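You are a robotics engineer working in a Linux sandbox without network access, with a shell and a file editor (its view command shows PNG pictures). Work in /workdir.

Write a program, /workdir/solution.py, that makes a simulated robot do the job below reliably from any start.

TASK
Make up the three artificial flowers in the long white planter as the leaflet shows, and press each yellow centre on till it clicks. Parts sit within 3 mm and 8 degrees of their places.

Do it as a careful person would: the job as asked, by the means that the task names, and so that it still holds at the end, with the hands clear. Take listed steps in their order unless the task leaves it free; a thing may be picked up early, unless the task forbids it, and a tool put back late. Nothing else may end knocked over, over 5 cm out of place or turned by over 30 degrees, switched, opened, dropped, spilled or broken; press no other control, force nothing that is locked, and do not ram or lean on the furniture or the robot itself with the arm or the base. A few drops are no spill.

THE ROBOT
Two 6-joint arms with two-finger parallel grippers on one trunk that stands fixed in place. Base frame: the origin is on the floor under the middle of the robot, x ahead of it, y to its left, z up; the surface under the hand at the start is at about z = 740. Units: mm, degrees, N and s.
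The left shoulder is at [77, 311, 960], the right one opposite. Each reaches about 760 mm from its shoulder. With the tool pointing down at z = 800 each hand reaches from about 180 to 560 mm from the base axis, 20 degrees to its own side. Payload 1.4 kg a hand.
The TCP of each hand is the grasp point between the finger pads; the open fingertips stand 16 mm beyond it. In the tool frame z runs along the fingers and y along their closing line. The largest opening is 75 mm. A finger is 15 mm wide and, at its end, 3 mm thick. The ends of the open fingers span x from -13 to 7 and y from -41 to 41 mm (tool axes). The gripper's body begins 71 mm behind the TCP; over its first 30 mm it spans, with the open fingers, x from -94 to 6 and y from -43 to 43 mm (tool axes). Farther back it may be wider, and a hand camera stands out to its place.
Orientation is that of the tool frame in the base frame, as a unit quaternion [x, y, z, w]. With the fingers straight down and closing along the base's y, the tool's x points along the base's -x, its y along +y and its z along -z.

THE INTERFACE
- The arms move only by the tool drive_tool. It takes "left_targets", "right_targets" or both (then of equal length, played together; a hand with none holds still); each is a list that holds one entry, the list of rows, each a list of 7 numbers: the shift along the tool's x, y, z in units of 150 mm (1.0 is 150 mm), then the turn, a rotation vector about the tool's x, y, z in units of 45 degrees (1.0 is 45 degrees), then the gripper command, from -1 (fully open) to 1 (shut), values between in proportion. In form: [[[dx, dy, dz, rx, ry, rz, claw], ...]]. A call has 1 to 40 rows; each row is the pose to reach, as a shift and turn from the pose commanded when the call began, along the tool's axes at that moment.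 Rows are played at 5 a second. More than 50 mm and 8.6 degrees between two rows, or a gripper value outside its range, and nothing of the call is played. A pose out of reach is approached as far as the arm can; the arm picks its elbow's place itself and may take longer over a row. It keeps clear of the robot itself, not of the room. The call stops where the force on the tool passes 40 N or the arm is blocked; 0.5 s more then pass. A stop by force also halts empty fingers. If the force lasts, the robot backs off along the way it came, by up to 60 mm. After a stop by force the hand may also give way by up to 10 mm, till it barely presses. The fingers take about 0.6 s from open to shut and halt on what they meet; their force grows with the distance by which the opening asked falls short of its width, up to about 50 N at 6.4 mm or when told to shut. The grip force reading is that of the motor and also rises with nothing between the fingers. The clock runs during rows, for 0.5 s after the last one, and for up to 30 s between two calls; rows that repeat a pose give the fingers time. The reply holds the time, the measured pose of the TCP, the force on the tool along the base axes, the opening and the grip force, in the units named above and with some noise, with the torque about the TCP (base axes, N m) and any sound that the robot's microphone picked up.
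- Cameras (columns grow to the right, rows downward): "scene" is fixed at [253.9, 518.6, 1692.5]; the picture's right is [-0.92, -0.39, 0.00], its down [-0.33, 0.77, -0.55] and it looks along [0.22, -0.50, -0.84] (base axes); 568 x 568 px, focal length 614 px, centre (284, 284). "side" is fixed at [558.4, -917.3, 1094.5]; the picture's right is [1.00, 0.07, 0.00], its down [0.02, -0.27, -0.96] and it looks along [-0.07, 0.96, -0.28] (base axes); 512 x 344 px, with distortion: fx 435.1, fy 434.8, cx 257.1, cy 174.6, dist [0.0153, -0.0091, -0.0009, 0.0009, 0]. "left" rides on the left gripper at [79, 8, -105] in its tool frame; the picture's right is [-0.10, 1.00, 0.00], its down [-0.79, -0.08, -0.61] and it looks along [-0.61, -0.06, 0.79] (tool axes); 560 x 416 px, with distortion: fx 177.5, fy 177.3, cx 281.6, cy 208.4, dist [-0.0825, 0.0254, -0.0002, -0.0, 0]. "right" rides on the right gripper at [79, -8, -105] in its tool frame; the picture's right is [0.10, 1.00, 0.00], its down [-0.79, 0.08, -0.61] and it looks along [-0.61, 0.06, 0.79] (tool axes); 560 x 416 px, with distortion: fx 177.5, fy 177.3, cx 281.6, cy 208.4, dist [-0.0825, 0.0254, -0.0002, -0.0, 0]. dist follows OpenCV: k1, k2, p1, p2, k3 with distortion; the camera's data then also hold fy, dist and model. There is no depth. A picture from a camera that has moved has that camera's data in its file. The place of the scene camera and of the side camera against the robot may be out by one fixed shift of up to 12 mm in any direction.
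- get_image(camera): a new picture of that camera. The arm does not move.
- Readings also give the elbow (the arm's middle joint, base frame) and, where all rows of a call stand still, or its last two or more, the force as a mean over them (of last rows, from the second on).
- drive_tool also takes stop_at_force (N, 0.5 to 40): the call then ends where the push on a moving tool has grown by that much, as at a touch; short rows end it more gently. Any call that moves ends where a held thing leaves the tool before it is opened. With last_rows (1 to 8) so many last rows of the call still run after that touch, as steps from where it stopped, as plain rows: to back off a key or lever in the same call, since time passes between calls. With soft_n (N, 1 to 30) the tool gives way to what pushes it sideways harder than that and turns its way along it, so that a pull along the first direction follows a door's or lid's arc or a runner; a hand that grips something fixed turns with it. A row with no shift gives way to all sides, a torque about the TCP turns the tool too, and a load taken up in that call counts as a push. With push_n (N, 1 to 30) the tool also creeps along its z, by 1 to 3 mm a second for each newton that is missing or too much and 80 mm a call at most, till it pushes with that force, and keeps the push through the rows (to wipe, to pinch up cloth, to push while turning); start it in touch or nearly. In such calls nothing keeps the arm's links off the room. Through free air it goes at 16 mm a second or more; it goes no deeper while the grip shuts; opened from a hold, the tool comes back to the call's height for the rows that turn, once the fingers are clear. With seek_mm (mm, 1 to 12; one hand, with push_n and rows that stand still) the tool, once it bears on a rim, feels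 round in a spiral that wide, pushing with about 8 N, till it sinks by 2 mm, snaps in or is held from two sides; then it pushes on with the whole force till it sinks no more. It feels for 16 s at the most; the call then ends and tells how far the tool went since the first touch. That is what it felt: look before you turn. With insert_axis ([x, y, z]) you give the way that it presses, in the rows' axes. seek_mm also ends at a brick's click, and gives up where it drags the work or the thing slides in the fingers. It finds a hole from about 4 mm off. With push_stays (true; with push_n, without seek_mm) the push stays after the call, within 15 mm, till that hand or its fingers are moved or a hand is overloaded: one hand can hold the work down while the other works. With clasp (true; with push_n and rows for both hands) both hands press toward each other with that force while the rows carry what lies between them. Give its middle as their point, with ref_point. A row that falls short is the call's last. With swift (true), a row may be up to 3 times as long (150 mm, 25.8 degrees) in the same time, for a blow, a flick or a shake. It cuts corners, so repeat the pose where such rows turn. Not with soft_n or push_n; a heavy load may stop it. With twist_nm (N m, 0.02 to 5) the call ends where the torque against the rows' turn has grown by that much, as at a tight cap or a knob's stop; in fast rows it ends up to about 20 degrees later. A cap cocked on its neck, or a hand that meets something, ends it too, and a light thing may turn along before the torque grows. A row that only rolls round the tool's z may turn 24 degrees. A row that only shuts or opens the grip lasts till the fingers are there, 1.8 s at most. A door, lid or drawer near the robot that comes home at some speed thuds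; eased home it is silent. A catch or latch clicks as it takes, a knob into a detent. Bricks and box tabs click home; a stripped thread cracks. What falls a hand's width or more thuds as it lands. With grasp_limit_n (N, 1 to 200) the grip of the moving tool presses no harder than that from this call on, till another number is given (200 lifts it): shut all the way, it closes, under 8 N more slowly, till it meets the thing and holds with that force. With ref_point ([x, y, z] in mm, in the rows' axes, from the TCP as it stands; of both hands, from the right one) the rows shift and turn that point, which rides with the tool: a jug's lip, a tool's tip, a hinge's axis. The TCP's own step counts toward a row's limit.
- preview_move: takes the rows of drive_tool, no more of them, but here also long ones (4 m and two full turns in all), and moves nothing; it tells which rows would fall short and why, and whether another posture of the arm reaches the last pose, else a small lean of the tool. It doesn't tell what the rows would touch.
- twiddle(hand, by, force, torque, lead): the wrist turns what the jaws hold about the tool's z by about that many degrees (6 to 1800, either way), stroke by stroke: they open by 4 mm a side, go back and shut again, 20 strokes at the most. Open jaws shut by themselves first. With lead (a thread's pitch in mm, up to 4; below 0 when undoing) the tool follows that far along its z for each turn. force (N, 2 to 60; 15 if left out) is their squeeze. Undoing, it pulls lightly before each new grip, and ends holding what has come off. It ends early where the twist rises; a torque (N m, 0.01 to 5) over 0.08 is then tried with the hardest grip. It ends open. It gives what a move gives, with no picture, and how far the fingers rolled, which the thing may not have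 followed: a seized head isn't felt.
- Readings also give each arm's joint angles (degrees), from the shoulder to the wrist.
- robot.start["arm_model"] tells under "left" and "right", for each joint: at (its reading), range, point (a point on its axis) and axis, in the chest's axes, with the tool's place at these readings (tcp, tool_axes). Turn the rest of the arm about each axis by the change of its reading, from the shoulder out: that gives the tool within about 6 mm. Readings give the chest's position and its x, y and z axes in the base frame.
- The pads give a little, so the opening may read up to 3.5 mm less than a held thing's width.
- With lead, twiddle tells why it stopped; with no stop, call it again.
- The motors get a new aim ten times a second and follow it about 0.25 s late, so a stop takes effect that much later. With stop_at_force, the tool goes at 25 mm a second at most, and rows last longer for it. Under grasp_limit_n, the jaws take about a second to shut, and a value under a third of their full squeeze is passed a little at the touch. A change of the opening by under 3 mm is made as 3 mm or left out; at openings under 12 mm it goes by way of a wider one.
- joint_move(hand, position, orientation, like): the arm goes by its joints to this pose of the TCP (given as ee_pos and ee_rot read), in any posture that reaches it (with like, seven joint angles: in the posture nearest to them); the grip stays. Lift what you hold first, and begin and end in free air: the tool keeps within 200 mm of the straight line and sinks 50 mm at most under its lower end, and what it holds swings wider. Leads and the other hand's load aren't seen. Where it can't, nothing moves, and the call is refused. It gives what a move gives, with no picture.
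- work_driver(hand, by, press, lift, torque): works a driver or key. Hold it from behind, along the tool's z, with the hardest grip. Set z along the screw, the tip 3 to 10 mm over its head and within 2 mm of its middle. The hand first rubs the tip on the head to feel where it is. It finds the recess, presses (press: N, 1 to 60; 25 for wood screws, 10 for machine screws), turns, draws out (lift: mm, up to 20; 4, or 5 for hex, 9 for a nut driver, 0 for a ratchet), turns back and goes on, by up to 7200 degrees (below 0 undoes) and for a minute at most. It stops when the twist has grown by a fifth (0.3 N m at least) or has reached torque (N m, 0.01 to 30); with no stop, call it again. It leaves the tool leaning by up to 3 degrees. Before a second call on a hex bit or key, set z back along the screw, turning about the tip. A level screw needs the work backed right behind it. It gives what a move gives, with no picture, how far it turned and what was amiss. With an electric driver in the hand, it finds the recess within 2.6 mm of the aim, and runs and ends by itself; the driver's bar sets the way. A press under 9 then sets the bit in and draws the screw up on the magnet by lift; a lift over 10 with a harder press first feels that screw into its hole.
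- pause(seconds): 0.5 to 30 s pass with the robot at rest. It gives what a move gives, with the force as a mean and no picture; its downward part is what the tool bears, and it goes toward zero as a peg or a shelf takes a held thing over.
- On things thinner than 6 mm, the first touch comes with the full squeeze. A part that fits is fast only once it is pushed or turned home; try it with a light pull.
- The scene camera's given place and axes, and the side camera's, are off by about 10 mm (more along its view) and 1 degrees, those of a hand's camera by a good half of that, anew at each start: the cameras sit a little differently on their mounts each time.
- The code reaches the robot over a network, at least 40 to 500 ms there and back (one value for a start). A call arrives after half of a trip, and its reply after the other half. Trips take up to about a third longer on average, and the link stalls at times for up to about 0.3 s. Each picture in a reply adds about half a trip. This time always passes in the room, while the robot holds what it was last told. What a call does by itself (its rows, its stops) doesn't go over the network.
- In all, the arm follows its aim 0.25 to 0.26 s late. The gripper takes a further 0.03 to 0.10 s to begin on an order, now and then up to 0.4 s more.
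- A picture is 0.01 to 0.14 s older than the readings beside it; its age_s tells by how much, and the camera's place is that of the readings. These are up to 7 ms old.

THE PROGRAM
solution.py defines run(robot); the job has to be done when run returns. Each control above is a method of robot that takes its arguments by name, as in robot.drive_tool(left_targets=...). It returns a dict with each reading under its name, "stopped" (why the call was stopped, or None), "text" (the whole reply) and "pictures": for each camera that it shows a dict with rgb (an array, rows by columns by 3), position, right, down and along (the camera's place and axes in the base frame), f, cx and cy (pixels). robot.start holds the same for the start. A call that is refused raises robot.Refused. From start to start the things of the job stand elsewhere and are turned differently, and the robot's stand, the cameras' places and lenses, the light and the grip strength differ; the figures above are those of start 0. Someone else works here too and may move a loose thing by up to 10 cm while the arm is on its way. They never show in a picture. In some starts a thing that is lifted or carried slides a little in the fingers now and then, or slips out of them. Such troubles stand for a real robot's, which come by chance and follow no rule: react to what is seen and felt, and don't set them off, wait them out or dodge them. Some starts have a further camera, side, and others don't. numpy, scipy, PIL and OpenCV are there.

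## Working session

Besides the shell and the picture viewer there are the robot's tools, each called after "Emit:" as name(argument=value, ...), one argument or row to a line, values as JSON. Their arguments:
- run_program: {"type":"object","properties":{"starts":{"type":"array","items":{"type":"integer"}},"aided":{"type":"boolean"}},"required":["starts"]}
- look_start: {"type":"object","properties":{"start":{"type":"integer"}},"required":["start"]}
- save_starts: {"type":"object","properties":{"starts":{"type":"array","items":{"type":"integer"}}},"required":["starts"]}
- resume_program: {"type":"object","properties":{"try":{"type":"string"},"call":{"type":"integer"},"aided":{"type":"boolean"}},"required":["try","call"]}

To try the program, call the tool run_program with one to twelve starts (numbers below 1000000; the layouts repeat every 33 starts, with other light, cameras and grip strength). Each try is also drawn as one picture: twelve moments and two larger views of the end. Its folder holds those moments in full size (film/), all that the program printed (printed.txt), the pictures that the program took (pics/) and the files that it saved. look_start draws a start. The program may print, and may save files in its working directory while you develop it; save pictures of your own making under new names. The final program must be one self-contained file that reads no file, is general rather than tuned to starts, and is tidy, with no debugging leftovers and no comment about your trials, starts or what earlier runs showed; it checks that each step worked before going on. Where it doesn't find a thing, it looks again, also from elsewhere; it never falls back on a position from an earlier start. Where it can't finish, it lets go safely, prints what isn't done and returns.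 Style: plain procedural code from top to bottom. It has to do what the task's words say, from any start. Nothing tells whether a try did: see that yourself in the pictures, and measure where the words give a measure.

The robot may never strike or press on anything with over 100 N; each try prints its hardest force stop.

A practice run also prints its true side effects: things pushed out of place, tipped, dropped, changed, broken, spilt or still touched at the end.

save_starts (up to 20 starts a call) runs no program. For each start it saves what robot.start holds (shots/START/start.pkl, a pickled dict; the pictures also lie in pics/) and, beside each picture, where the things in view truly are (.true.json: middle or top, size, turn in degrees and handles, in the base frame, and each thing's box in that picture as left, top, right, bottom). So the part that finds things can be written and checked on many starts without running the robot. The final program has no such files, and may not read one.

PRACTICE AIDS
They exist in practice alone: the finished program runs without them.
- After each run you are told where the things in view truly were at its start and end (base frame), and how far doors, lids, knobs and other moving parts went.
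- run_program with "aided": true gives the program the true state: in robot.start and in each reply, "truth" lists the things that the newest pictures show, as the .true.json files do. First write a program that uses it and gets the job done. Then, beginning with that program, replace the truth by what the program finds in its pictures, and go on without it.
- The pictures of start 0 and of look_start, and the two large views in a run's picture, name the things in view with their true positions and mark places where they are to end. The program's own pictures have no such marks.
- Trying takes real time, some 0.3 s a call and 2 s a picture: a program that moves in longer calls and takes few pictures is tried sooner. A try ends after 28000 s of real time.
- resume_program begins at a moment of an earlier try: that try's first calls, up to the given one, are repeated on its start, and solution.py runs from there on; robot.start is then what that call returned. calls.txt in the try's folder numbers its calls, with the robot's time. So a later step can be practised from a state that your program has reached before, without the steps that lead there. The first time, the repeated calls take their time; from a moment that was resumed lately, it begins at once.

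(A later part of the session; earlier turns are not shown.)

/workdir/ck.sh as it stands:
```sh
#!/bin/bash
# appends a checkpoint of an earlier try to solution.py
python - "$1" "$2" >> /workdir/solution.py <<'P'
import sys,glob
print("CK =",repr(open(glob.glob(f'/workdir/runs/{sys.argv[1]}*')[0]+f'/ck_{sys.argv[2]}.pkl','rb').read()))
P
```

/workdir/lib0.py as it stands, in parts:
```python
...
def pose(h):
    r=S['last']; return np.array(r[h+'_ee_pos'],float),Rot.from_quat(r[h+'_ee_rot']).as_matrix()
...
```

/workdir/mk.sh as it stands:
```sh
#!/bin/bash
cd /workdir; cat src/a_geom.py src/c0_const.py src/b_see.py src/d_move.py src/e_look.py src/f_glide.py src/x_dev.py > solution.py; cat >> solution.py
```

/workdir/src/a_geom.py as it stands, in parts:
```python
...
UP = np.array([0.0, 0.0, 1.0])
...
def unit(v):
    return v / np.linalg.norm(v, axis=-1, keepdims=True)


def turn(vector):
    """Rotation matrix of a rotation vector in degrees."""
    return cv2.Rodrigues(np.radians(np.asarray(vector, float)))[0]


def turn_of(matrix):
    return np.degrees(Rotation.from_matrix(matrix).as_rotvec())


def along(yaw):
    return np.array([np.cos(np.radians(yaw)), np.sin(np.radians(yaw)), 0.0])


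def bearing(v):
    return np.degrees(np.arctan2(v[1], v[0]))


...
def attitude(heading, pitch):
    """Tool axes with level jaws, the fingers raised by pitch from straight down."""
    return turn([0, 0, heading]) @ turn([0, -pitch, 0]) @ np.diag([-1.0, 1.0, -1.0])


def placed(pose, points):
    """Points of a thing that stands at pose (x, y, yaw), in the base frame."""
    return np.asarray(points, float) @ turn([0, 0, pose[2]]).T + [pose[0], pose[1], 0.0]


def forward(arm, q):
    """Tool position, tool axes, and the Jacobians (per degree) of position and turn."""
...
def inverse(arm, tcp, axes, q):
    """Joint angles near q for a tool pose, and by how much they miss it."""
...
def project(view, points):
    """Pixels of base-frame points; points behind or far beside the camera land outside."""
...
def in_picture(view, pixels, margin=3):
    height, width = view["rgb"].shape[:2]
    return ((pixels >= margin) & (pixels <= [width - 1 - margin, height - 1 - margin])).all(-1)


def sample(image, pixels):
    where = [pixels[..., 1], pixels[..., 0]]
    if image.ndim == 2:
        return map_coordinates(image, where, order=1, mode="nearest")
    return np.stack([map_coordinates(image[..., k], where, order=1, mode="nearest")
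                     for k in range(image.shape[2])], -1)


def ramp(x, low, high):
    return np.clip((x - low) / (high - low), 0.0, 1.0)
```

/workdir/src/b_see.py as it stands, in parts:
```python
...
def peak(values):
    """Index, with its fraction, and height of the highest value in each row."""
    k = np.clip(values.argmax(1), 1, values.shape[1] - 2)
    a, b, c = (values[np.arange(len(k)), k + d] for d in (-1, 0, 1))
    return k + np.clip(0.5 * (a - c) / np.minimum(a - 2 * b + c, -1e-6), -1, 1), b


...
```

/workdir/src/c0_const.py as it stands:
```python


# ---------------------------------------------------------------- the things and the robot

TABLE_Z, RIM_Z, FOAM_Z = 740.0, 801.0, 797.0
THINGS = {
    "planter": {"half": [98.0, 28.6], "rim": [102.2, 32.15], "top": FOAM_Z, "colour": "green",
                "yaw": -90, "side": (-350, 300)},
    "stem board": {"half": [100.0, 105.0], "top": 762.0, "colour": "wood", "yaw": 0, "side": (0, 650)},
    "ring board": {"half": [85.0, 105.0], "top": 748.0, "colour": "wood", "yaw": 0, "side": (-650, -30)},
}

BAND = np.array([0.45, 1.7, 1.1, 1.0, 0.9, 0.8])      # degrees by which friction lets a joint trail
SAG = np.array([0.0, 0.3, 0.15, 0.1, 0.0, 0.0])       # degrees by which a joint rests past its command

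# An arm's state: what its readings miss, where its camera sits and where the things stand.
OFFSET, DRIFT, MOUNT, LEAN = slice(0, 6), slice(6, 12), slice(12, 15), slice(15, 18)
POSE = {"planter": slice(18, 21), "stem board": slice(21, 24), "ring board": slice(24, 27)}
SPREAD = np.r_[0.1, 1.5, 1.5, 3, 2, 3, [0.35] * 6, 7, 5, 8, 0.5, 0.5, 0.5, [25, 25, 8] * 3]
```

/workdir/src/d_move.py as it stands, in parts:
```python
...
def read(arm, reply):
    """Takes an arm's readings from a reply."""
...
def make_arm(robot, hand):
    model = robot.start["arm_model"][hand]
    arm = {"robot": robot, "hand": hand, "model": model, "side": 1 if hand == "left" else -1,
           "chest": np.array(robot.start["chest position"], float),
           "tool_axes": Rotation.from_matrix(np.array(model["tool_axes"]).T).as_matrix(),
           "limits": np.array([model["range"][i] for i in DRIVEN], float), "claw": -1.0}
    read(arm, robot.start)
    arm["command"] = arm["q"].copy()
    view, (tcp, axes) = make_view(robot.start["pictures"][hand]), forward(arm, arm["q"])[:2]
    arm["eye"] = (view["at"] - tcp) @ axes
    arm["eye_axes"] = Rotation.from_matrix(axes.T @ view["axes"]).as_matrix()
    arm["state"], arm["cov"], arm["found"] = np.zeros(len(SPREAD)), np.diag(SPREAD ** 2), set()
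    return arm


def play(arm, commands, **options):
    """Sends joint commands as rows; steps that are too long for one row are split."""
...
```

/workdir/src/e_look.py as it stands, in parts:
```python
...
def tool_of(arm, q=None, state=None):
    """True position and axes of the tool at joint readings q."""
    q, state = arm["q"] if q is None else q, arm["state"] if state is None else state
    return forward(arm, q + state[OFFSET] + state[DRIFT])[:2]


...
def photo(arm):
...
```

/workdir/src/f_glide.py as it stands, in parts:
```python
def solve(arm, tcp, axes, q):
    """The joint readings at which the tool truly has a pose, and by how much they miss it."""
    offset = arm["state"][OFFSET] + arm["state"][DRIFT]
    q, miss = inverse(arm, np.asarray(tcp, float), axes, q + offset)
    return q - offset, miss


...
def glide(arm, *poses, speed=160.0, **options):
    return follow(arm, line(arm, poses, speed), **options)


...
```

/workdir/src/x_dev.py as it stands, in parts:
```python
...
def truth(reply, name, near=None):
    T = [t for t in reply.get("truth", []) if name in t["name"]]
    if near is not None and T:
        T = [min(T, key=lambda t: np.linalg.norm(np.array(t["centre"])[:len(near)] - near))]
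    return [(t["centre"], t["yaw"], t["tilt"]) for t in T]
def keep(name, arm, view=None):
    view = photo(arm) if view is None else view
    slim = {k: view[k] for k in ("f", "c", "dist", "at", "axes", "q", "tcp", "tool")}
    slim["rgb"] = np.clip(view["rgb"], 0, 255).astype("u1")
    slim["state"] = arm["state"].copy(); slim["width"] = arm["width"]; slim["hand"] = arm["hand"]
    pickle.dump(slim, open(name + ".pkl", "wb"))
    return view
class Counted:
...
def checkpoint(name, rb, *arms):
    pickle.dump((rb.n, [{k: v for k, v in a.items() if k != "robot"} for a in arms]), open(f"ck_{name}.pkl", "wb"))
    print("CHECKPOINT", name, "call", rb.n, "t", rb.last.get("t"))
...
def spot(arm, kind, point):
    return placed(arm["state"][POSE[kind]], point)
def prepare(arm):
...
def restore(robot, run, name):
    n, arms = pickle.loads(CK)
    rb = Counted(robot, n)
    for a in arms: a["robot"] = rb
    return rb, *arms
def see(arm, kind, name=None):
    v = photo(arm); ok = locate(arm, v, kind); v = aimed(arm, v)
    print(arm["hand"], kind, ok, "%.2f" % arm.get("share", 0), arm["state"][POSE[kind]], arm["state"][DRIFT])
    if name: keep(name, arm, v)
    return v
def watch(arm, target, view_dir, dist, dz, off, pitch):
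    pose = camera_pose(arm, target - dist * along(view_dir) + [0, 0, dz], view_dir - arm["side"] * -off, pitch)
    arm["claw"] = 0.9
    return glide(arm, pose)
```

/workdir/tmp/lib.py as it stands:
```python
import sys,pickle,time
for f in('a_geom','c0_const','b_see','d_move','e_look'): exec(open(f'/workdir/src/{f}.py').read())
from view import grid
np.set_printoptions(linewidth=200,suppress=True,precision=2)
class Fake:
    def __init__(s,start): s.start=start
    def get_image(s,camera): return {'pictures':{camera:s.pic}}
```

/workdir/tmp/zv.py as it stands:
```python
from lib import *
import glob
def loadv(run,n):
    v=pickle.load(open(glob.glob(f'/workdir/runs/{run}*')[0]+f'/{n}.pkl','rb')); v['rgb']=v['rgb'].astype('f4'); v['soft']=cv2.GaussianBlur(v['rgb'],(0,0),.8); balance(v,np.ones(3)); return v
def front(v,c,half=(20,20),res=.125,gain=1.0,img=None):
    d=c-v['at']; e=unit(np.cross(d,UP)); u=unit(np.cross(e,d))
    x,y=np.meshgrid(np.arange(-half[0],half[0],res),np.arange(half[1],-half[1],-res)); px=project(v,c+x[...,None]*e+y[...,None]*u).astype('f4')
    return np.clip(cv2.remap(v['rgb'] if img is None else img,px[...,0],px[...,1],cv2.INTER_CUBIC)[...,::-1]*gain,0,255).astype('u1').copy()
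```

```bash
cd /workdir; cat > src/g_parts.py <<'E'


# ---------------------------------------------------------------- seeing the parts

def sideways(view, point, axis=UP):
    """The direction square to an axis and to the line of sight; it points to the viewer's right."""
    return unit(np.cross(point - view["at"], axis))


def strip(view, image, foot, top, across):
    """The picture along a line from foot to top, a row to the millimetre, at these offsets across it."""
    line = np.linspace(foot, top, int(np.linalg.norm(top - foot)) + 1)
    pixels = project(view, line[:, None] + across[:, None] * sideways(view, foot, top - foot))
    return sample(image, pixels), in_picture(view, pixels)


def find_bar(view, foot, top, width, reach, lean):
    """Ends of the dark green bar near the line from foot to top, and how much of it shows."""
    step = 0.25
    across = np.arange(-reach - width, reach + width + 0.01, step)
    colour, seen = strip(view, view["soft"], foot, top, across)
    level = np.sqrt(colour + 4)
    edge = np.linalg.norm(np.gradient(level, step, axis=1), axis=2) * seen
    r, g, b = np.moveaxis(colour, -1, 0)
    inner = np.maximum(ramp((g - b) / (g + 8), 0.08, 0.25) * ramp(g - r, 0, 5), ramp(g, 45, 25))
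    k = int(round(width / 2 / step))
    bar = np.sqrt(np.roll(edge, k, 1) * np.roll(edge, -k, 1))
    bar = (np.tanh(bar / 0.8) * inner * np.exp(-edge / (bar + 0.1)))[:, 2 * k:-2 * k]
    across, rows = across[2 * k:-2 * k], np.linspace(-0.5, 0.5, len(bar))
    slopes = np.arange(-lean, lean + 0.01, 0.5)
    sums = [map_coordinates(bar, np.broadcast_arrays(np.arange(len(bar))[:, None], np.arange(len(across))
                                                     + rows[:, None] * slope / step), order=1).mean(0) for slope in slopes]
    i, j = np.unravel_index(np.argmax(sums), np.shape(sums))
    fit, full = np.array([slopes[i], across[j]]), np.arange(edge.shape[1]) * step - reach - width
    for window in (1.5, 1.0):
        sides = []
        for sign in (-1, 1):
            near = np.abs(full - np.polyval(fit, rows)[:, None] - sign * max(width / 2, 1.7)) < window
            index, height = peak(edge * near)
            index, height = np.where(near[np.arange(len(rows)), np.round(index).astype(int)], [peak_at(edge, index), height], 0)
            sides.append((index * step - reach - width, height))
        middle = (sides[0][0] + sides[1][0]) / 2
        weight = np.tanh(np.minimum(sides[0][1], sides[1][1])) * ramp(np.abs(sides[1][0] - sides[0][0] - width), 1.6, 0.8)
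        for scale in (0.6, 0.3, 0.3):
            w = weight / (1 + ((middle - np.polyval(fit, rows)) / scale) ** 2)
            terms = np.c_[rows, np.ones(len(rows))]
            fit = fit + np.linalg.solve(terms.T @ (terms * w[:, None]) + 0.02 * np.eye(2), terms.T @ (w * (middle - terms @ fit)))
    side = sideways(view, foot, top - foot)
    return foot + np.polyval(fit, -0.5) * side, top + np.polyval(fit, 0.5) * side, np.max(sums)


def peak_at(values, index):
    """The nearest true summit to index in each row."""
    k = np.clip(np.round(index).astype(int), 1, values.shape[1] - 2)
    a, b, c = (values[np.arange(len(k)), k + d] for d in (-1, 0, 1))
    return k + np.clip(0.5 * (a - c) / np.minimum(a - 2 * b + c, -1e-6), -1, 1)


def find_hole(view, hole):
    """Middle of the dark hole near a point on the foam, or None."""
    span = np.arange(-9, 9.1, 0.4)
    grid = hole + np.stack([*np.meshgrid(span, span), np.zeros((len(span),) * 2)], -1)
    pixels = project(view, grid)
    green = sample(view["soft"][..., 1], pixels)
    foam, darkest = np.median(green), green.min()
    if darkest > 0.6 * foam or not in_picture(view, pixels[8:-8, 8:-8]).all():
        return None
    weight = ramp(green, darkest + 0.35 * (foam - darkest), darkest + 0.1 * (foam - darkest))
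    return (grid * weight[..., None]).sum((0, 1)) / weight.sum()


def meet(views, points):
    """The point that two views see in the directions of these points."""
    squares = [np.eye(3) - np.outer(*[unit(point - view["at"])] * 2) for view, point in zip(views, points)]
    return np.linalg.solve(sum(squares), sum(square @ point for square, point in zip(squares, points)))


def carried(view, pose, into):
    """A view from a frame in which the planter stands at pose, in the frame where it stands at into."""
    spin = turn([0, 0, into[2] - pose[2]])
    return dict(view, at=spin @ (view["at"] - [*pose[:2], 0]) + [*into[:2], 0], axes=spin @ view["axes"])


def plumb(views, bars, z):
    """Where, at height z, the line runs that two views see as these bars."""
    normals = np.array([unit(np.cross(bar[0] - view["at"], bar[1] - view["at"])) for view, bar in zip(views, bars)])
    offsets = np.array([normal @ view["at"] for normal, view in zip(normals, views)])
    return np.r_[np.linalg.solve(normals[:, :2], offsets - normals[:, 2] * z), z]


def stem_miss(own, other, hole, foot, up):
    """How the held stem's line passes the hole, and the stem's direction."""
    views = [own, other]
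    bars = [find_bar(view, foot + 3 * up, foot + 68 * up, 7.0, 14, 8) for view in views]
    holes = [find_hole(view, hole) for view in views]
    if any(h is None for h in holes):
        return None
    ways = [sideways(view, hole) for view in views]
    seen = np.r_[np.linalg.solve(np.array(ways)[:, :2], [w @ h for w, h in zip(ways, holes)]), hole[2]]
    low, high = plumb(views, bars, foot[2]), plumb(views, bars, foot[2] + 60)
    return low - seen, unit(high - low), [round(b[2], 2) for b in bars], seen - hole
E
sed -i 's/src\/f_glide.py/src\/f_glide.py src\/g_parts.py/' mk.sh; sed -i "s/'e_look')/'e_look','f_glide','g_parts')/" tmp/lib.py; cd tmp; python - <<'E'
from zv import *
for run,a,w in(('011','s_low','s_wlow'),('012','a0','w0'),('012','a16','w16')):
    o=loadv(run,a); v=loadv(run,w); P=o['state'][18:21]; v=carried(v,v['state'][18:21],P); hole=placed(P,[70,0,FOAM_Z])
    t=time.time(); print(stem_miss(o,v,hole,o['tcp']-104*UP,UP),time.time()-t)
    for x in(o,v): print(np.array(find_bar(x,o['tcp']-101*UP,o['tcp']-36*UP,7,14,8)[:2])@sideways(x,hole)-hole@sideways(x,hole),np.array(find_bar(x,o['tcp']-101*UP+[3,1,0],o['tcp']-36*UP-[2,2,0],7,14,8)[:2])@sideways(x,hole)-hole@sideways(x,hole))
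E
```

```text
(array([ 5.2 , -5.05,  8.1 ]), array([-0.01,  0.01,  1.  ]), [np.float32(0.96), np.float32(0.97)], array([ 0.85, -0.03,  0.  ])) 0.04756784439086914
[-0.44 -0.1 ] [-0.45 -0.08]
[7.78 6.94] [7.87 6.88]
(array([1.05, 0.69, 8.69]), array([-0.01, -0.  ,  1.  ]), [np.float32(0.97), np.float32(0.98)], array([0.53, 0.31, 0.  ])) 0.048887014389038086
[-1.77 -1.29] [-1.77 -1.3 ]
[ 0.32 -0.17] [ 0.3  -0.16]
(array([ 3.74, -1.9 ,  2.76]), array([-0.03,  0.02,  1.  ]), [np.float32(0.96), np.float32(0.98)], array([ 2.74, -1.42,  0.  ])) 0.04662203788757324
[-1.97 -1.48] [-1.97 -1.51]
[6.74 4.82] [6.78 4.77]
```

```bash
cd /workdir; ./mk.sh <<'E'
np.set_printoptions(precision=2)
def run(robot):
    rb,L,R=restore(robot,'011','b'); rng=np.random.default_rng(1); LOG=[]
    p,A=tool_of(L); glide(L,(p+[-4,4,12],A),speed=25); h=bearing(A[:,2]); F=turn([0,0,-h])
    see(L,'planter'); see(R,'planter'); hole=spot(L,'planter',[70,0,FOAM_Z]); last=[None]
    def meas(tag):
        o=photo(L); w=carried(photo(R),R['state'][18:21],L['state'][18:21]); m=stem_miss(o,w,hole,o['tcp']-104*UP,UP)
        p,A2=o['tcp'],o['tool']; foot=F@(p+A2@(A.T@(-104*UP))-hole); cur=np.r_[F@m[0],foot,o['q']]
        LOG.append((tag,cur,L['command'].copy()))
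        if last[0] is not None: d=cur-last[0]; print(tag,'true',d[:2],'read',d[3:6],'dq',d[6:],'| at',cur[:2],'e',o['q']-L['command'])
        last[0]=cur
    meas('0'); E=np.eye(6)
    def runup(j,delta,way,dist=1.2,n=3):
        t=L['command'].copy(); t[j]=L['q'][j]+delta-SAG[j]; w=way*E[j]
        play(L,[t-w*(dist+BAND)]*2+[t+w*(BAND-dist*k/n) for k in [*range(n-1,-1,-1),0]]+[t])
    for j,ds in((4,(0,.2,-.3,.1,0)),(3,(0,.2,-.3,.1,0)),(0,(0,.1,-.15,0))):
        for d in ds: runup(j,d,1 if j!=3 else -1,1.2 if j else .7); meas(f'runup{j} {d}')
    def hold(j,frac,rows):
        t=L['q']-SAG; play(L,[t+frac*BAND*E[j]]*rows+[t])
    for j in(3,0,4,2):
        for s in(1,1,-1,-1,-1): hold(j,s*.85,15); meas(f'creep{j} {s}')
    for j in(0,4,3):
        for s in(1,1,1,-1,-1,-1): hold(j,s*1.5,1); meas(f'pulse{j} {s}')
    for d in(.5,-.5,.5):
        t=L['q']-SAG; w=np.sign(d)*E[1]; play(L,[t+w*(BAND+abs(d)*k/3) for k in(0,1,2,3,3)]+[t+d*E[1]]); meas(f'shoulder {d}')
    pickle.dump(LOG,open('log.pkl','wb'))
E
./ck.sh 011 b
```

```text
(no output)
```

Emit:
resume_program(
  try="011_start0",
  call=23,
  aided=true,
)

```text
start 0: the program ran to its end; ended at 200 s after 170 calls; force stops 0; side effects: fl stem2 is still touched; picture: runs/014_start0/film.png
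truly, at the start (base frame, mm): flower planter middle [531.0, -54.0, 770.0], turned -84.0 degrees; flower stem middle [647.0, 336.0, 819.0], turned 60.0 degrees; leaf collar middle [587.0, 371.0, 772.0], turned -30.0 degrees; large petal ring middle [570.0, -323.0, 756.0], turned 93.0 degrees; small petal ring middle [489.0, -398.0, 757.0], turned 93.0 degrees; flower stem middle [612.0, 275.0, 819.0], turned 60.0 degrees; leaf collar middle [551.0, 310.0, 772.0], turned -30.0 degrees; large petal ring middle [574.0, -393.0, 756.0], turned 93.0 degrees; small petal ring middle [482.0, -258.0, 757.0], turned 93.0 degrees; flower stem middle [576.0, 215.0, 819.0], turned 60.0 degrees; leaf collar middle [516.0, 250.0, 772.0], turned -30.0 degrees; large petal ring middle [567.0, -253.0, 756.0], turned 93.0 degrees; small petal ring middle [485.0, -328.0, 757.0], turned 93.0 degrees; flower centre middle [528.0, 405.0, 770.0], turned 60.0 degrees; flower centre middle [493.0, 345.0, 770.0], turned 60.0 degrees; flower centre middle [457.0, 285.0, 770.0], turned 60.0 degrees
truly, at the end (base frame, mm): flower planter middle [531.0, -54.0, 770.0], turned -84.0 degrees; flower stem middle [647.0, 336.0, 819.0], turned 60.0 degrees; leaf collar middle [587.0, 371.0, 772.0], turned -30.0 degrees; large petal ring middle [570.0, -323.0, 756.0], turned 93.0 degrees; small petal ring middle [489.0, -398.0, 757.0], turned 93.0 degrees; flower stem middle [612.0, 275.0, 819.0], turned 60.0 degrees; leaf collar middle [552.0, 310.0, 772.0], turned -30.0 degrees; large petal ring middle [574.0, -393.0, 756.0], turned 93.0 degrees; small petal ring middle [482.0, -258.0, 757.0], turned 93.0 degrees; flower stem middle [535.0, -123.0, 888.0], turned 32.0 degrees; leaf collar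 middle [516.0, 250.0, 772.0], turned -30.0 degrees; large petal ring middle [567.0, -253.0, 756.0], turned 93.0 degrees; small petal ring middle [485.0, -328.0, 757.0], turned 93.0 degrees; flower centre middle [528.0, 405.0, 770.0], turned 60.0 degrees; flower centre middle [493.0, 345.0, 770.0], turned 60.0 degrees; flower centre middle [458.0, 285.0, 770.0], turned 60.0 degrees
-2.01] e [-0.05  0.35  0.01  0.25 -0.14 -0.03]
pulse0 -1 true [ 0.02 -0.02] read [ 0.12 -0.36  0.01] dq [ 0.03  0.03 -0.06  0.03  0.01  0.  ] | at [-5.42 -2.03] e [-0.    0.38 -0.05  0.28 -0.12 -0.02]
pulse4 1 true [0.15 1.28] read [-0.05  1.1  -0.02] dq [ 0.   -0.03  0.06 -0.04  0.28 -0.  ] | at [-5.27 -0.75] e [-0.04  0.3   0.11  0.17  0.18  0.05]
pulse4 1 true [0.05 0.55] read [-0.    1.25  0.1 ] dq [-0.05 -0.01  0.    0.01  0.17  0.  ] | at [-5.22 -0.2 ] e [-0.06  0.24  0.26  0.04  0.08 -0.03]
pulse4 1 true [0.17 0.53] read [ 0.01  1.03 -0.  ] dq [-0.03 -0.01  0.02 -0.02  0.16 -0.01] | at [-5.05  0.33] e [-0.06  0.36  0.05  0.16 -0.01  0.  ]
pulse4 -1 true [ 0.06 -0.41] read [ 0.09  0.41 -0.01] dq [-0.09  0.04 -0.08  0.05 -0.15  0.01] | at [-5.   -0.08] e [-0.08  0.37  0.08  0.09 -0.12  0.01]
pulse4 -1 true [-0.03 -0.36] read [ 0.12 -0.21  0.18] dq [-0.02 -0.01 -0.01 -0.01 -0.11  0.  ] | at [-5.03 -0.45] e [-0.07  0.3   0.16  0.08 -0.26 -0.06]
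pulse4 -1 true [-0.01 -0.37] read [ 0.02 -0.22  0.16] dq [-0.01 -0.03  0.03 -0.02 -0.09  0.  ] | at [-5.04 -0.81] e [-0.04  0.25  0.24  0.04 -0.17  0.01]
pulse3 1 true [0.01 0.03] read [ 0.02 -0.33  0.14] dq [ 0.03 -0.02  0.02 -0.02  0.01  0.01] | at [-5.02 -0.79] e [ 0.02  0.29  0.12  0.19 -0.02  0.02]
pulse3 1 true [0.02 0.06] read [0.09 0.23 0.1 ] dq [-0.02  0.02 -0.07  0.04 -0.01 -0.01] | at [-5.01 -0.72] e [-0.04  0.32  0.08  0.19 -0.06 -0.  ]
pulse3 1 true [0.07 0.06] read [-0.07 -0.24  0.04] dq [ 0.02 -0.05  0.09 -0.06  0.01  0.01] | at [-4.94 -0.66] e [ 0.    0.27  0.17  0.14 -0.04  0.01]
pulse3 -1 true [ 0.01 -0.06] read [ 0.04 -0.65  0.03] dq [ 0.09 -0.01  0.03 -0.03  0.07 -0.03] | at [-4.92 -0.72] e [ 0.07  0.3   0.2   0.06  0.01 -0.03]
pulse3 -1 true [ 0.02 -0.02] read [-0.03 -0.66  0.01] dq [ 0.06 -0.02  0.03 -0.02  0.02  0.01] | at [-4.9  -0.74] e [ 0.06  0.28  0.26 -0.    0.02  0.03]
pulse3 -1 true [-0.   -0.05] read [ 0.06 -0.11 -0.  ] dq [ 0.01  0.02 -0.04  0.02 -0.01 -0.  ] | at [-4.9  -0.78] e [-0.04  0.27  0.26  0.01 -0.06 -0.04]
shoulder 0.5 true [-0.11 -0.05] read [-0.29 -0.24 -1.47] dq [ 0.01  0.19 -0.11  0.08 -0.03  0.02] | at [-5.01 -0.83] e [-0.03 -0.04  0.15  0.09 -0.1  -0.02]
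shoulder -0.5 true [ 0.19 -0.09] read [ 0.8  -0.29  3.85] dq [ 0.02 -0.38  0.06 -0.03  0.    0.01] | at [-4.82 -0.92] e [ 0.02  0.57 -0.11  0.28 -0.03 -0.01]
shoulder 0.5 true [ 0.01 -0.01] read [-0.32  0.2  -1.07] dq [-0.01  0.09  0.01  0.01  0.   -0.01] | at [-4.81 -0.92] e [-0.03  0.02 -0.11  0.31 -0.06  0.  ]
```

```bash
cat /workdir/runs/014_start0/printed.txt
```

```text
left planter True 0.98 [545.38 -64.24 -85.41] [ 0.04  0.18  0.15  0.11 -0.03  0.04]
right planter True 0.97 [540.99 -67.68 -85.58] [-0.04  0.1   0.05  0.04  0.04  0.  ]
runup4 0 true [ 0.02 -0.69] read [-0.12 -0.2   0.14] dq [-0.02 -0.07  0.1  -0.05 -0.14 -0.03] | at [ 3.08 -1.06] e [-0.06  0.79 -0.21 -0.08 -0.2  -0.08]
runup4 0.2 true [0.06 1.47] read [0.02 1.15 0.1 ] dq [ 0.02  0.04 -0.12  0.11  0.37  0.04] | at [3.14 0.4 ] e [-0.04  0.83 -0.34  0.03  0.   -0.04]
runup4 -0.3 true [-0.01 -1.09] read [-0.05 -0.87 -0.05] dq [-0.02 -0.02  0.06 -0.04 -0.27  0.02] | at [ 3.13 -0.68] e [-0.07  0.81 -0.28 -0.01 -0.06 -0.02]
runup4 0.1 true [-0.08  0.33] read [0.04 0.44 0.1 ] dq [-0.    0.01 -0.03  0.02  0.1   0.  ] | at [ 3.05 -0.36] e [-0.07  0.81 -0.31  0.01 -0.04 -0.01]
runup4 0 true [-0.09  0.1 ] read [0.03 0.32 0.21] dq [-0.01 -0.01 -0.01  0.02  0.06 -0.01] | at [ 2.97 -0.26] e [-0.08  0.8  -0.33  0.03 -0.09 -0.03]
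runup3 0 true [-2.66  0.07] read [-2.31 -0.25 -1.35] dq [ 0.04 -0.   -0.02  0.5   0.03 -0.02] | at [ 0.31 -0.19] e [-0.04  0.8  -0.34  0.69 -0.06 -0.04]
runup3 0.2 true [-2.13  0.06] read [-2.71 -0.12 -1.27] dq [ 0.01 -0.18  0.31  0.31 -0.02 -0.01] | at [-1.82 -0.13] e [-0.03  0.62 -0.03  0.31 -0.07 -0.05]
runup3 -0.3 true [-0.56  0.01] read [-0.19  0.37 -0.29] dq [-0.03  0.13 -0.25  0.24  0.01 -0.01] | at [-2.39 -0.11] e [-0.06  0.75 -0.28  0.62 -0.07 -0.07]
runup3 0.1 true [-2.05  0.  ] read [-2.13 -0.53 -1.41] dq [ 0.05 -0.01  0.05  0.38 -0.01 -0.  ] | at [-4.43 -0.11] e [-0.01  0.74 -0.23  0.61 -0.08 -0.07]
runup3 0 true [-2.01 -0.03] read [-1.75  0.84 -0.79] dq [-0.07  0.03 -0.12  0.47  0.01  0.01] | at [-6.45 -0.14] e [-0.08  0.77 -0.34  0.58 -0.07 -0.06]
runup0 0 true [0.07 0.96] read [-0.14  0.01 -0.  ] dq [-0.   -0.05  0.09 -0.04 -0.   -0.  ] | at [-6.37  0.82] e [-0.02  0.72 -0.26  0.54 -0.07 -0.06]
runup0 0.1 true [-0.06 -2.88] read [-0.32 -2.03 -0.05] dq [ 0.17 -0.06  0.11 -0.03 -0.03 -0.01] | at [-6.43 -2.05] e [ 0.05  0.66 -0.14  0.52 -0.1  -0.07]
runup0 -0.15 true [-0.59 -0.  ] read [-0.18  0.44 -0.01] dq [-0.04 -0.06  0.1  -0.04 -0.01  0.  ] | at [-7.02 -2.06] e [ 0.05  0.61 -0.04  0.47 -0.11 -0.07]
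runup0 0 true [0.09 0.29] read [ 0.04 -0.43  0.1 ] dq [ 0.04  0.01 -0.04  0.03  0.01 -0.  ] | at [-6.93 -1.77] e [ 0.02  0.62 -0.08  0.5  -0.1  -0.07]
creep3 1 true [-0.13 -0.04] read [-0.13  0.37 -0.32] dq [-0.05  0.05 -0.05  0.05 -0.03  0.01] | at [-7.06 -1.81] e [-0.08  0.42 -0.04  0.25 -0.15 -0.03]
creep3 1 true [0.09 0.04] read [ 0.11  0.97 -0.01] dq [-0.08  0.05 -0.09  0.05 -0.   -0.02] | at [-6.96 -1.77] e [-0.11  0.48 -0.19  0.35 -0.11 -0.02]
creep3 -1 true [0.41 0.  ] read [ 0.39 -0.38  0.57] dq [ 0.06 -0.01 -0.06 -0.01  0.07 -0.02] | at [-6.55 -1.77] e [ 0.03  0.48 -0.27  0.35  0.01  0.  ]
creep3 -1 true [0.12 0.11] read [-0.11 -0.01  0.14] dq [-0.01 -0.06  0.1  -0.05 -0.01  0.02] | at [-6.43 -1.66] e [-0.03  0.5  -0.31  0.5  -0.06  0.04]
creep3 -1 true [ 0.32 -0.08] read [ 0.29 -0.44  0.43] dq [ 0.04 -0.01 -0.05 -0.    0.01 -0.  ] | at [-6.11 -1.74] e [ 0.01  0.5  -0.35  0.47 -0.05  0.04]
creep0 1 true [-0.03 -0.26] read [-0.14 -0.37  0.14] dq [ 0.04 -0.07  0.12 -0.06 -0.01 -0.03] | at [-6.14 -2.01] e [ 0.02  0.33  0.04  0.24 -0.07 -0.  ]
creep0 1 true [-0.05 -0.14] read [ 0.02 -0.03  0.03] dq [-0.   -0.01  0.02 -0.02 -0.01 -0.  ] | at [-6.18 -2.14] e [0.02 0.35 0.01 0.25 0.06 0.04]
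creep0 -1 true [-0.22  0.32] read [ 0.03 -0.29  0.09] dq [ 0.04  0.02 -0.05  0.04  0.05  0.03] | at [-6.4  -1.82] e [ 0.06  0.37 -0.02  0.28  0.11  0.07]
creep0 -1 true [-0.25  0.06] read [-0.15 -0.31  0.01] dq [ 0.03 -0.05  0.1  -0.05  0.01  0.  ] | at [-6.65 -1.76] e [ 0.02  0.3   0.11  0.19 -0.08 -0.02]
creep0 -1 true [0.11 0.2 ] read [ 0.1   0.41 -0.  ] dq [-0.04  0.03 -0.05  0.02 -0.01 -0.01] | at [-6.54 -1.55] e [-0.06  0.32  0.12  0.16 -0.12 -0.06]
creep4 1 true [ 0.18 -0.07] read [0.06 0.16 0.27] dq [-0.01 -0.03  0.02 -0.02  0.   -0.01] | at [-6.36 -1.62] e [-0.02  0.28  0.17  0.11 -0.08 -0.04]
creep4 1 true [0.05 0.03] read [-0.1  -0.38 -0.01] dq [ 0.04 -0.03  0.05 -0.02  0.02  0.01] | at [-6.31 -1.59] e [ 0.02  0.24  0.3   0.03 -0.05 -0.03]
creep4 -1 true [-0.07 -0.14] read [0.2  0.57 0.13] dq [-0.09  0.05 -0.11  0.06 -0.12  0.  ] | at [-6.37 -1.73] e [-0.09  0.31  0.14  0.11 -0.19 -0.04]
creep4 -1 true [ 0.15 -0.06] read [0.27 0.25 0.35] dq [-0.03 -0.02 -0.01 -0.03 -0.03  0.  ] | at [-6.23 -1.79] e [-0.04  0.34 -0.02  0.22 -0.06 -0.03]
creep4 -1 true [ 0.17 -0.06] read [ 0.13 -0.08  0.38] dq [ 0.01 -0.03 -0.01  0.    0.    0.01] | at [-6.05 -1.85] e [-0.    0.27  0.13  0.1  -0.03 -0.  ]
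creep2 1 true [-0.48 -0.08] read [-0.39  0.25 -0.46] dq [-0.01 -0.01  0.07  0.01  0.02 -0.01] | at [-6.54 -1.94] e [-0.04  0.35  0.08  0.24 -0.07 -0.01]
creep2 1 true [-1.34  0.11] read [-1.21  0.15 -1.89] dq [-0.    0.1   0.05  0.14  0.03  0.  ] | at [-7.88 -1.83] e [-0.01  0.43  0.11  0.31  0.02 -0.  ]
creep2 -1 true [0.27 0.06] read [ 0.32 -0.12  0.56] dq [-0.   -0.07  0.08 -0.11 -0.04  0.  ] | at [-7.61 -1.77] e [-0.04  0.31  0.    0.17 -0.08 -0.04]
creep2 -1 true [ 2.43 -0.08] read [ 2.48 -0.5   3.1 ] dq [ 0.06  0.07 -0.55  0.06  0.05 -0.02] | at [-5.19 -1.85] e [ 0.01  0.41 -0.48  0.22 -0.08 -0.05]
creep2 -1 true [ 0.41 -0.19] read [ 0.02 -0.23  0.93] dq [ 0.03 -0.17  0.17 -0.09  0.04  0.03] | at [-4.78 -2.04] e [-0.01  0.36 -0.16  0.38 -0.13 -0.05]
pulse0 1 true [-0.18  0.05] read [-0.13  0.48 -0.03] dq [-0.05 -0.02  0.04 -0.   -0.02 -0.02] | at [-4.95 -1.99] e [-0.07  0.31  0.13  0.14 -0.12  0.02]
pulse0 1 true [-0.59 -0.02] read [-0.02  0.01 -0.03] dq [ 0.    0.01 -0.02  0.02  0.01 -0.  ] | at [-5.54 -2.01] e [-0.06  0.34  0.05  0.2  -0.11  0.02]
pulse0 1 true [0.08 0.11] read [-0.07 -0.68 -0.13] dq [ 0.06  0.    0.02 -0.01  0.01  0.01] | at [-5.46 -1.9 ] e [ 0.02  0.38 -0.01  0.23 -0.08  0.04]
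pulse0 -1 true [ 0.02 -0.08] read [-0.04 -0.47 -0.01] dq [ 0.05 -0.01  0.02 -0.01  0.03 -0.  ] | at [-5.44 -1.98] e [-0.01  0.32  0.09  0.19 -0.12 -0.01]
pulse0 -1 true [-0.   -0.03] read [ 0.07  0.1  -0.01] dq [-0.01  0.03 -0.06  0.03  0.    0.  ] | at [-5.44 -2.01] e [-0.05  0.35  0.01  0.25 -0.14 -0.03]
pulse0 -1 true [ 0.02 -0.02] read [ 0.12 -0.36  0.01] dq [ 0.03  0.03 -0.06  0.03  0.01  0.  ] | at [-5.42 -2.03] e [-0.    0.38 -0.05  0.28 -0.12 -0.02]
pulse4 1 true [0.15 1.28] read [-0.05  1.1  -0.02] dq [ 0.   -0.03  0.06 -0.04  0.28 -0.  ] | at [-5.27 -0.75] e [-0.04  0.3   0.11  0.17  0.18  0.05]
pulse4 1 true [0.05 0.55] read [-0.    1.25  0.1 ] dq [-0.05 -0.01  0.    0.01  0.17  0.  ] | at [-5.22 -0.2 ] e [-0.06  0.24  0.26  0.04  0.08 -0.03]
pulse4 1 true [0.17 0.53] read [ 0.01  1.03 -0.  ] dq [-0.03 -0.01  0.02 -0.02  0.16 -0.01] | at [-5.05  0.33] e [-0.06  0.36  0.05  0.16 -0.01  0.  ]
pulse4 -1 true [ 0.06 -0.41] read [ 0.09  0.41 -0.01] dq [-0.09  0.04 -0.08  0.05 -0.15  0.01] | at [-5.   -0.08] e [-0.08  0.37  0.08  0.09 -0.12  0.01]
pulse4 -1 true [-0.03 -0.36] read [ 0.12 -0.21  0.18] dq [-0.02 -0.01 -0.01 -0.01 -0.11  0.  ] | at [-5.03 -0.45] e [-0.07  0.3   0.16  0.08 -0.26 -0.06]
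pulse4 -1 true [-0.01 -0.37] read [ 0.02 -0.22  0.16] dq [-0.01 -0.03  0.03 -0.02 -0.09  0.  ] | at [-5.04 -0.81] e [-0.04  0.25  0.24  0.04 -0.17  0.01]
pulse3 1 true [0.01 0.03] read [ 0.02 -0.33  0.14] dq [ 0.03 -0.02  0.02 -0.02  0.01  0.01] | at [-5.02 -0.79] e [ 0.02  0.29  0.12  0.19 -0.02  0.02]
pulse3 1 true [0.02 0.06] read [0.09 0.23 0.1 ] dq [-0.02  0.02 -0.07  0.04 -0.01 -0.01] | at [-5.01 -0.72] e [-0.04  0.32  0.08  0.19 -0.06 -0.  ]
pulse3 1 true [0.07 0.06] read [-0.07 -0.24  0.04] dq [ 0.02 -0.05  0.09 -0.06  0.01  0.01] | at [-4.94 -0.66] e [ 0.    0.27  0.17  0.14 -0.04  0.01]
pulse3 -1 true [ 0.01 -0.06] read [ 0.04 -0.65  0.03] dq [ 0.09 -0.01  0.03 -0.03  0.07 -0.03] | at [-4.92 -0.72] e [ 0.07  0.3   0.2   0.06  0.01 -0.03]
pulse3 -1 true [ 0.02 -0.02] read [-0.03 -0.66  0.01] dq [ 0.06 -0.02  0.03 -0.02  0.02  0.01] | at [-4.9  -0.74] e [ 0.06  0.28  0.26 -0.    0.02  0.03]
pulse3 -1 true [-0.   -0.05] read [ 0.06 -0.11 -0.  ] dq [ 0.01  0.02 -0.04  0.02 -0.01 -0.  ] | at [-4.9  -0.78] e [-0.04  0.27  0.26  0.01 -0.06 -0.04]
shoulder 0.5 true [-0.11 -0.05] read [-0.29 -0.24 -1.47] dq [ 0.01  0.19 -0.11  0.08 -0.03  0.02] | at [-5.01 -0.83] e [-0.03 -0.04  0.15  0.09 -0.1  -0.02]
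shoulder -0.5 true [ 0.19 -0.09] read [ 0.8  -0.29  3.85] dq [ 0.02 -0.38  0.06 -0.03  0.    0.01] | at [-4.82 -0.92] e [ 0.02  0.57 -0.11  0.28 -0.03 -0.01]
shoulder 0.5 true [ 0.01 -0.01] read [-0.32  0.2  -1.07] dq [-0.01  0.09  0.01  0.01  0.   -0.01] | at [-4.81 -0.92] e [-0.03  0.02 -0.11  0.31 -0.06  0.  ]
```

```bash
cd /workdir; cat > src/f_glide.py <<'E'


# ---------------------------------------------------------------- moving against the joints' friction

def solve(arm, tcp, axes, q):
    """The joint readings at which the tool truly has a pose, and by how much they miss it."""
    offset = arm["state"][OFFSET] + arm["state"][DRIFT]
    q, miss = inverse(arm, np.asarray(tcp, float), axes, q + offset)
    return q - offset, miss


def led(arm, q, way):
    """The command that brings joints to q when they move up (way 1), down (-1) or rest (0)."""
    up, down = arm["lead"]
    return q + (up + down) / 2 + way * (up - down) / 2


def follow(arm, path, free=True, **options):
    """Takes the joints through a list of readings and lets them rest; in free air it learns their friction."""
    steps = np.diff([arm["q"], *path], axis=0)
    way = np.clip(steps / 0.02, -1, 1) * (np.abs(steps).sum(0) > 0.15)
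    commands = list(led(arm, path, way))
    reply = play(arm, commands + [commands[-1]] * 2 + [led(arm, path[-1], 0)], **options)
    if free and not reply["stopped"]:
        for side, sign in enumerate((1, -1)):
            sure = (way[-3:] * sign > 0.99).all(0) & (steps[-6:].sum(0) * sign > 1.0)
            arm["lead"][side] += 0.3 * sure * np.clip(path[-1] - arm["q"], -0.6, 0.6)
    return reply


def line(arm, poses, speed):
    """Joint readings, a row apart, along straight lines through poses (tcp, axes)."""
    (at, now), path = tool_of(arm), [arm["q"]]
    for k, (tcp, axes) in enumerate(poses):
        twist = turn_of(axes @ now.T)
        count = int(np.ceil(max(np.linalg.norm(tcp - at), 4 * np.linalg.norm(twist), 0.1) / (speed * 0.2)))
        shares = np.arange(1, count + 1) / count
        if k == len(poses) - 1 and speed > 60:
            shares = np.r_[shares[:-1], 1 - 0.45 / count, 1 - 0.12 / count, 1]
        for share in shares:
            q, miss = solve(arm, at + share * (tcp - at), turn(share * twist) @ now, path[-1])
            path.append(q)
            if miss > 1:
                print("MISS", miss, tcp)
        at, now = np.asarray(tcp, float), axes
    return np.array(path[1:])


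def glide(arm, *poses, speed=160.0, **options):
    return follow(arm, line(arm, poses, speed), **options)


def set_claw(arm, opening, **options):
    arm["claw"] = float(1 - opening / 37.5)
    return play(arm, [arm["command"]] * 2, **options)


def radial(arm, point):
    """The heading at which the wrist stays straight."""
    return bearing(np.asarray(point)[:2] - arm["model"]["point"][0][:2])


def rest(arm):
    return play(arm, [led(arm, arm["q"], 0)])


def levers(arm, point):
    """How far a point that rides with the tool goes for a degree of each joint."""
    tcp, _, shifts, turns = forward(arm, arm["q"] + arm["state"][OFFSET] + arm["state"][DRIFT])
    return shifts + np.radians(np.cross(turns.T, point - tcp)).T


def run_up(arm, aim):
    """Brings the wrist to aim, always from above and from the same side, which is what makes it repeat."""
    play(arm, [led(arm, aim - RUN_UP * WRIST, -WRIST)] * 2
         + [led(arm, aim - RUN_UP * WRIST * k / 3, WRIST) for k in (2, 1, 0, 0)] + [led(arm, aim, 0)])


def dip(arm, depth, speed=15.0):
    """Lowers the tool by the shoulder alone, so that the other joints stay as they are."""
    step = SHOULDER * depth / -levers(arm, tool_of(arm)[0])[2, 1]
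    way = SHOULDER * np.sign(depth)
    start = arm["command"] + SHOULDER * (led(arm, arm["q"], 0) - arm["command"])
    lead = led(arm, np.zeros(6), way) - led(arm, np.zeros(6), 0)
    count = int(abs(depth) / speed / 0.2) + 1
    return play(arm, [start + lead + step * min(k / count, 1) for k in range(count + 3)] + [start + step])
E
python - <<'E'
s=open('/workdir/src/c0_const.py').read()
s=s.replace('BAND = np.array([0.45, 1.7, 1.1, 1.0, 0.9, 0.8])','BAND = np.array([0.45, 1.7, 1.1, 1.2, 0.9, 0.8])').replace('''
# An arm's state''','''SHOULDER, WRIST, RUN_UP = np.eye(6)[1], np.eye(6)[3] + np.eye(6)[4], 1.2

# An arm's state''')
open('/workdir/src/c0_const.py','w').write(s)
s=open('/workdir/src/d_move.py').read()
s=s.replace('''"claw": -1.0}''','''"claw": -1.0,
           "lead": np.array([BAND - SAG, -BAND - SAG])}''')
open('/workdir/src/d_move.py','w').write(s)
s=open('/workdir/src/g_parts.py').read()
s=s[:s.index('def stem_miss')]+'''def find_bead(view, foot, top):
    """Height of the bead on the stem that runs from foot to top, and how clearly it shows."""
    across = np.array([-8.0, -4.7, 4.7, 8.0])
    colour, seen = strip(view, view["soft"], foot, top, across)
    level = np.sqrt(colour + 4)
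    step = np.minimum(*(np.linalg.norm(level[:, k] - level[:, k + 1], axis=1) for k in (0, 2))) * seen.all(1)
    dark = -level[:, 1:3, 1].mean(1)
    bump = gaussian_filter1d(dark, 1.5) - gaussian_filter1d(dark, 6.0)
    index, strength = peak((bump * np.tanh(step / 2))[None])
    return foot[2] + (top[2] - foot[2]) * index[0] / (len(colour) - 1), strength[0]
'''
open('/workdir/src/g_parts.py','w').write(s)
E
cat > src/h_steps.py <<'E'


# ---------------------------------------------------------------- the steps

def both_views(arm, helper):
    """Pictures of both hands' cameras, in the working arm's frame."""
    planter = POSE["planter"]
    return [photo(arm), carried(photo(helper), helper["state"][planter], arm["state"][planter])]


def sight_stem(arm, helper, hole, held):
    """Where the held stem's foot is, which way it points and where the hole is; None if not seen."""
    views = both_views(arm, helper)
    tcp, axes = views[0]["tcp"], views[0]["tool"]
    foot, up = tcp + axes @ held["point"], axes @ held["up"]
    bars = [find_bar(view, foot + 6 * up, foot + 68 * up, 7.0, 14, 10) for view in views]
    holes = [find_hole(view, hole) for view in views]
    if DEBUG:
        held["views"] = views
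    if min(bar[2] for bar in bars) < 0.35 or any(h is None for h in holes):
        print("not seen", [bar[2] for bar in bars], holes)
        return None
    low, high = plumb(views, bars, foot[2] + 55), plumb(views, bars, foot[2] + 92)
    beads = [find_bead(view, low, high) for view in views]
    up = unit(high - low)
    foot = low + up * ((beads[0][0] - low[2]) / up[2] - BEAD)
    held["point"], held["up"] = (foot - tcp) @ axes, up @ axes
    ways = np.array([sideways(view, hole) for view in views])
    hole = np.r_[np.linalg.solve(ways[:, :2], (ways * holes).sum(1)), hole[2]]
    if DEBUG:
        print("   bars %.2f %.2f" % (bars[0][2], bars[1][2]), "beads", np.ravel(beads), end=" ")
    return foot, up, hole


def align(arm, sight, gap, tolerance):
    """Brings a held part to where a dip of the shoulder sets it on its target; returns the gap left, or None."""
    aim, lost = None, 0
    for _ in range(12):
        seen = sight()
        if seen is None:
            lost += 1
            if lost == 2:
                return None
            dip(arm, -5)
            continue
        point, up, target = seen
        lever = levers(arm, point)
        fall = lever[:, 1] / -lever[2, 1]
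        height = point[2] - target[2]
        miss = (target - point - fall * height)[:2]
        lean = turn_of(Rotation.align_vectors([UP], [up])[0].as_matrix())
        if DEBUG:
            print("miss", miss.round(2), "height %.1f" % height, "lean", lean[:2])
        if np.linalg.norm(miss) < tolerance and aim is not None and height > 1:
            return height
        if np.linalg.norm(miss) > 6 or np.linalg.norm(lean) > 4 or abs(height - gap) > 8:
            tcp, axes = tool_of(arm)
            goal = target - fall * gap + turn(lean) @ (tcp - point)
            glide(arm, (goal + 8 * UP, turn(lean) @ axes), (goal, turn(lean) @ axes), speed=40)
            aim = arm["q"].copy()
        else:
            landing = lever[:2] + np.outer(fall[:2], lever[2])
            step = np.r_[0, 0, 0, np.linalg.solve(landing[:, 3:5], miss), 0]
            aim = (arm["q"] if aim is None else aim) + step
            excess = height + lever[2] @ step - gap
            if abs(excess) > 3.5:
                dip(arm, excess)
                aim[1] = arm["q"][1]
        run_up(arm, aim)
    return None
E
cat >> src/c0_const.py <<'E'
BEAD, STEM, SUNK = 78.0, 151.0, 43.5
DEBUG = True
E
sed -i 's/src\/g_parts.py/src\/g_parts.py src\/h_steps.py/' mk.sh; sed -i "s/'g_parts')/'g_parts','h_steps')/" tmp/lib.py
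cat >> src/x_dev.py <<'E'
def stem(rb,L,R,k):
    y=70*(k-1); p=spot(L,'stem board',[60,y,848]); h=radial(L,p); A=attitude(h,55); L['claw']=0.0
    glide(L,(p-150*along(h)+[0,0,100],A),(p-150*along(h)+[0,0,30],A)); see(L,'stem board'); p=spot(L,'stem board',[60,y,848])
    glide(L,(p-50*along(h),A),(p,A),speed=90); print('at',tool_of(L)[0]-p, turn_of(tool_of(L)[1]@A.T))
    r=set_claw(L,0); print(L['width'],truth(r,'stem',p)); p,A2=tool_of(L); held={'point':(744-p[2])*UP@A2,'up':UP@A2}
    hole=spot(L,'planter',[-y,0,FOAM_Z]); h=radial(L,hole); B=attitude(h,55)
    glide(L,(p+[0,0,25],A),speed=50,free=False)
    r=glide(L,(p+[0,0,85],A),(hole+[0,0,104+25]-50*along(h),B))
    see(L,'planter'); hole=spot(L,'planter',[-y,0,FOAM_Z])
    watch(R,spot(R,'planter',[-y,0,FOAM_Z]),h+80,240,170,40,45); see(R,'planter')
    glide(L,(hole+[0,0,104+20],B),(hole+[0,0,104+10],B),speed=70); run_up(L,L['q'].copy())
    gap=align(L,lambda:sight_stem(L,R,hole,held),9,.35); print('gap',gap,truth(rb.last,'stem',hole),'t',rb.last.get('t'))
    keep(f'st{k}_a',L,held['views'][0]); keep(f'st{k}_w',R,held['views'][1])
    p=tool_of(L)[0]; r=dip(L,gap+7); print('dip',tool_of(L)[0]-p,truth(r,'stem',hole),truth(r,'planter'))
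    q,A=tool_of(L)
    if p[2]-q[2]<gap+2: print('MISSED'); raise SystemExit
    r=glide(L,(np.r_[q[:2],p[2]-gap-SUNK+3],A),speed=30,free=False); print('down',tool_of(L)[0]-p,truth(r,'stem',hole),truth(r,'planter'),L['force'])
    r=set_claw(L,25); print('open',truth(r,'stem',hole)); q,A=tool_of(L)
    r=glide(L,(q-50*along(h)+[0,0,10],A),(q-90*along(h)+[0,0,80],A),speed=120); print('end',truth(r,'stem',hole),truth(r,'planter'),r['t'],L['lead'])
E
./mk.sh <<'E'
def run(robot):
    t=time.time(); print('wall',t%10000)
    rb=Counted(robot); L=make_arm(rb,'left'); R=make_arm(rb,'right')
    prepare(R); prepare(L)
    try:
        for k in range(3): stem(rb,L,R,k)
    except SystemExit: pass
    checkpoint('stems',rb,L,R); print('wall',time.time()%10000)
E
```

```text
(no output)
```

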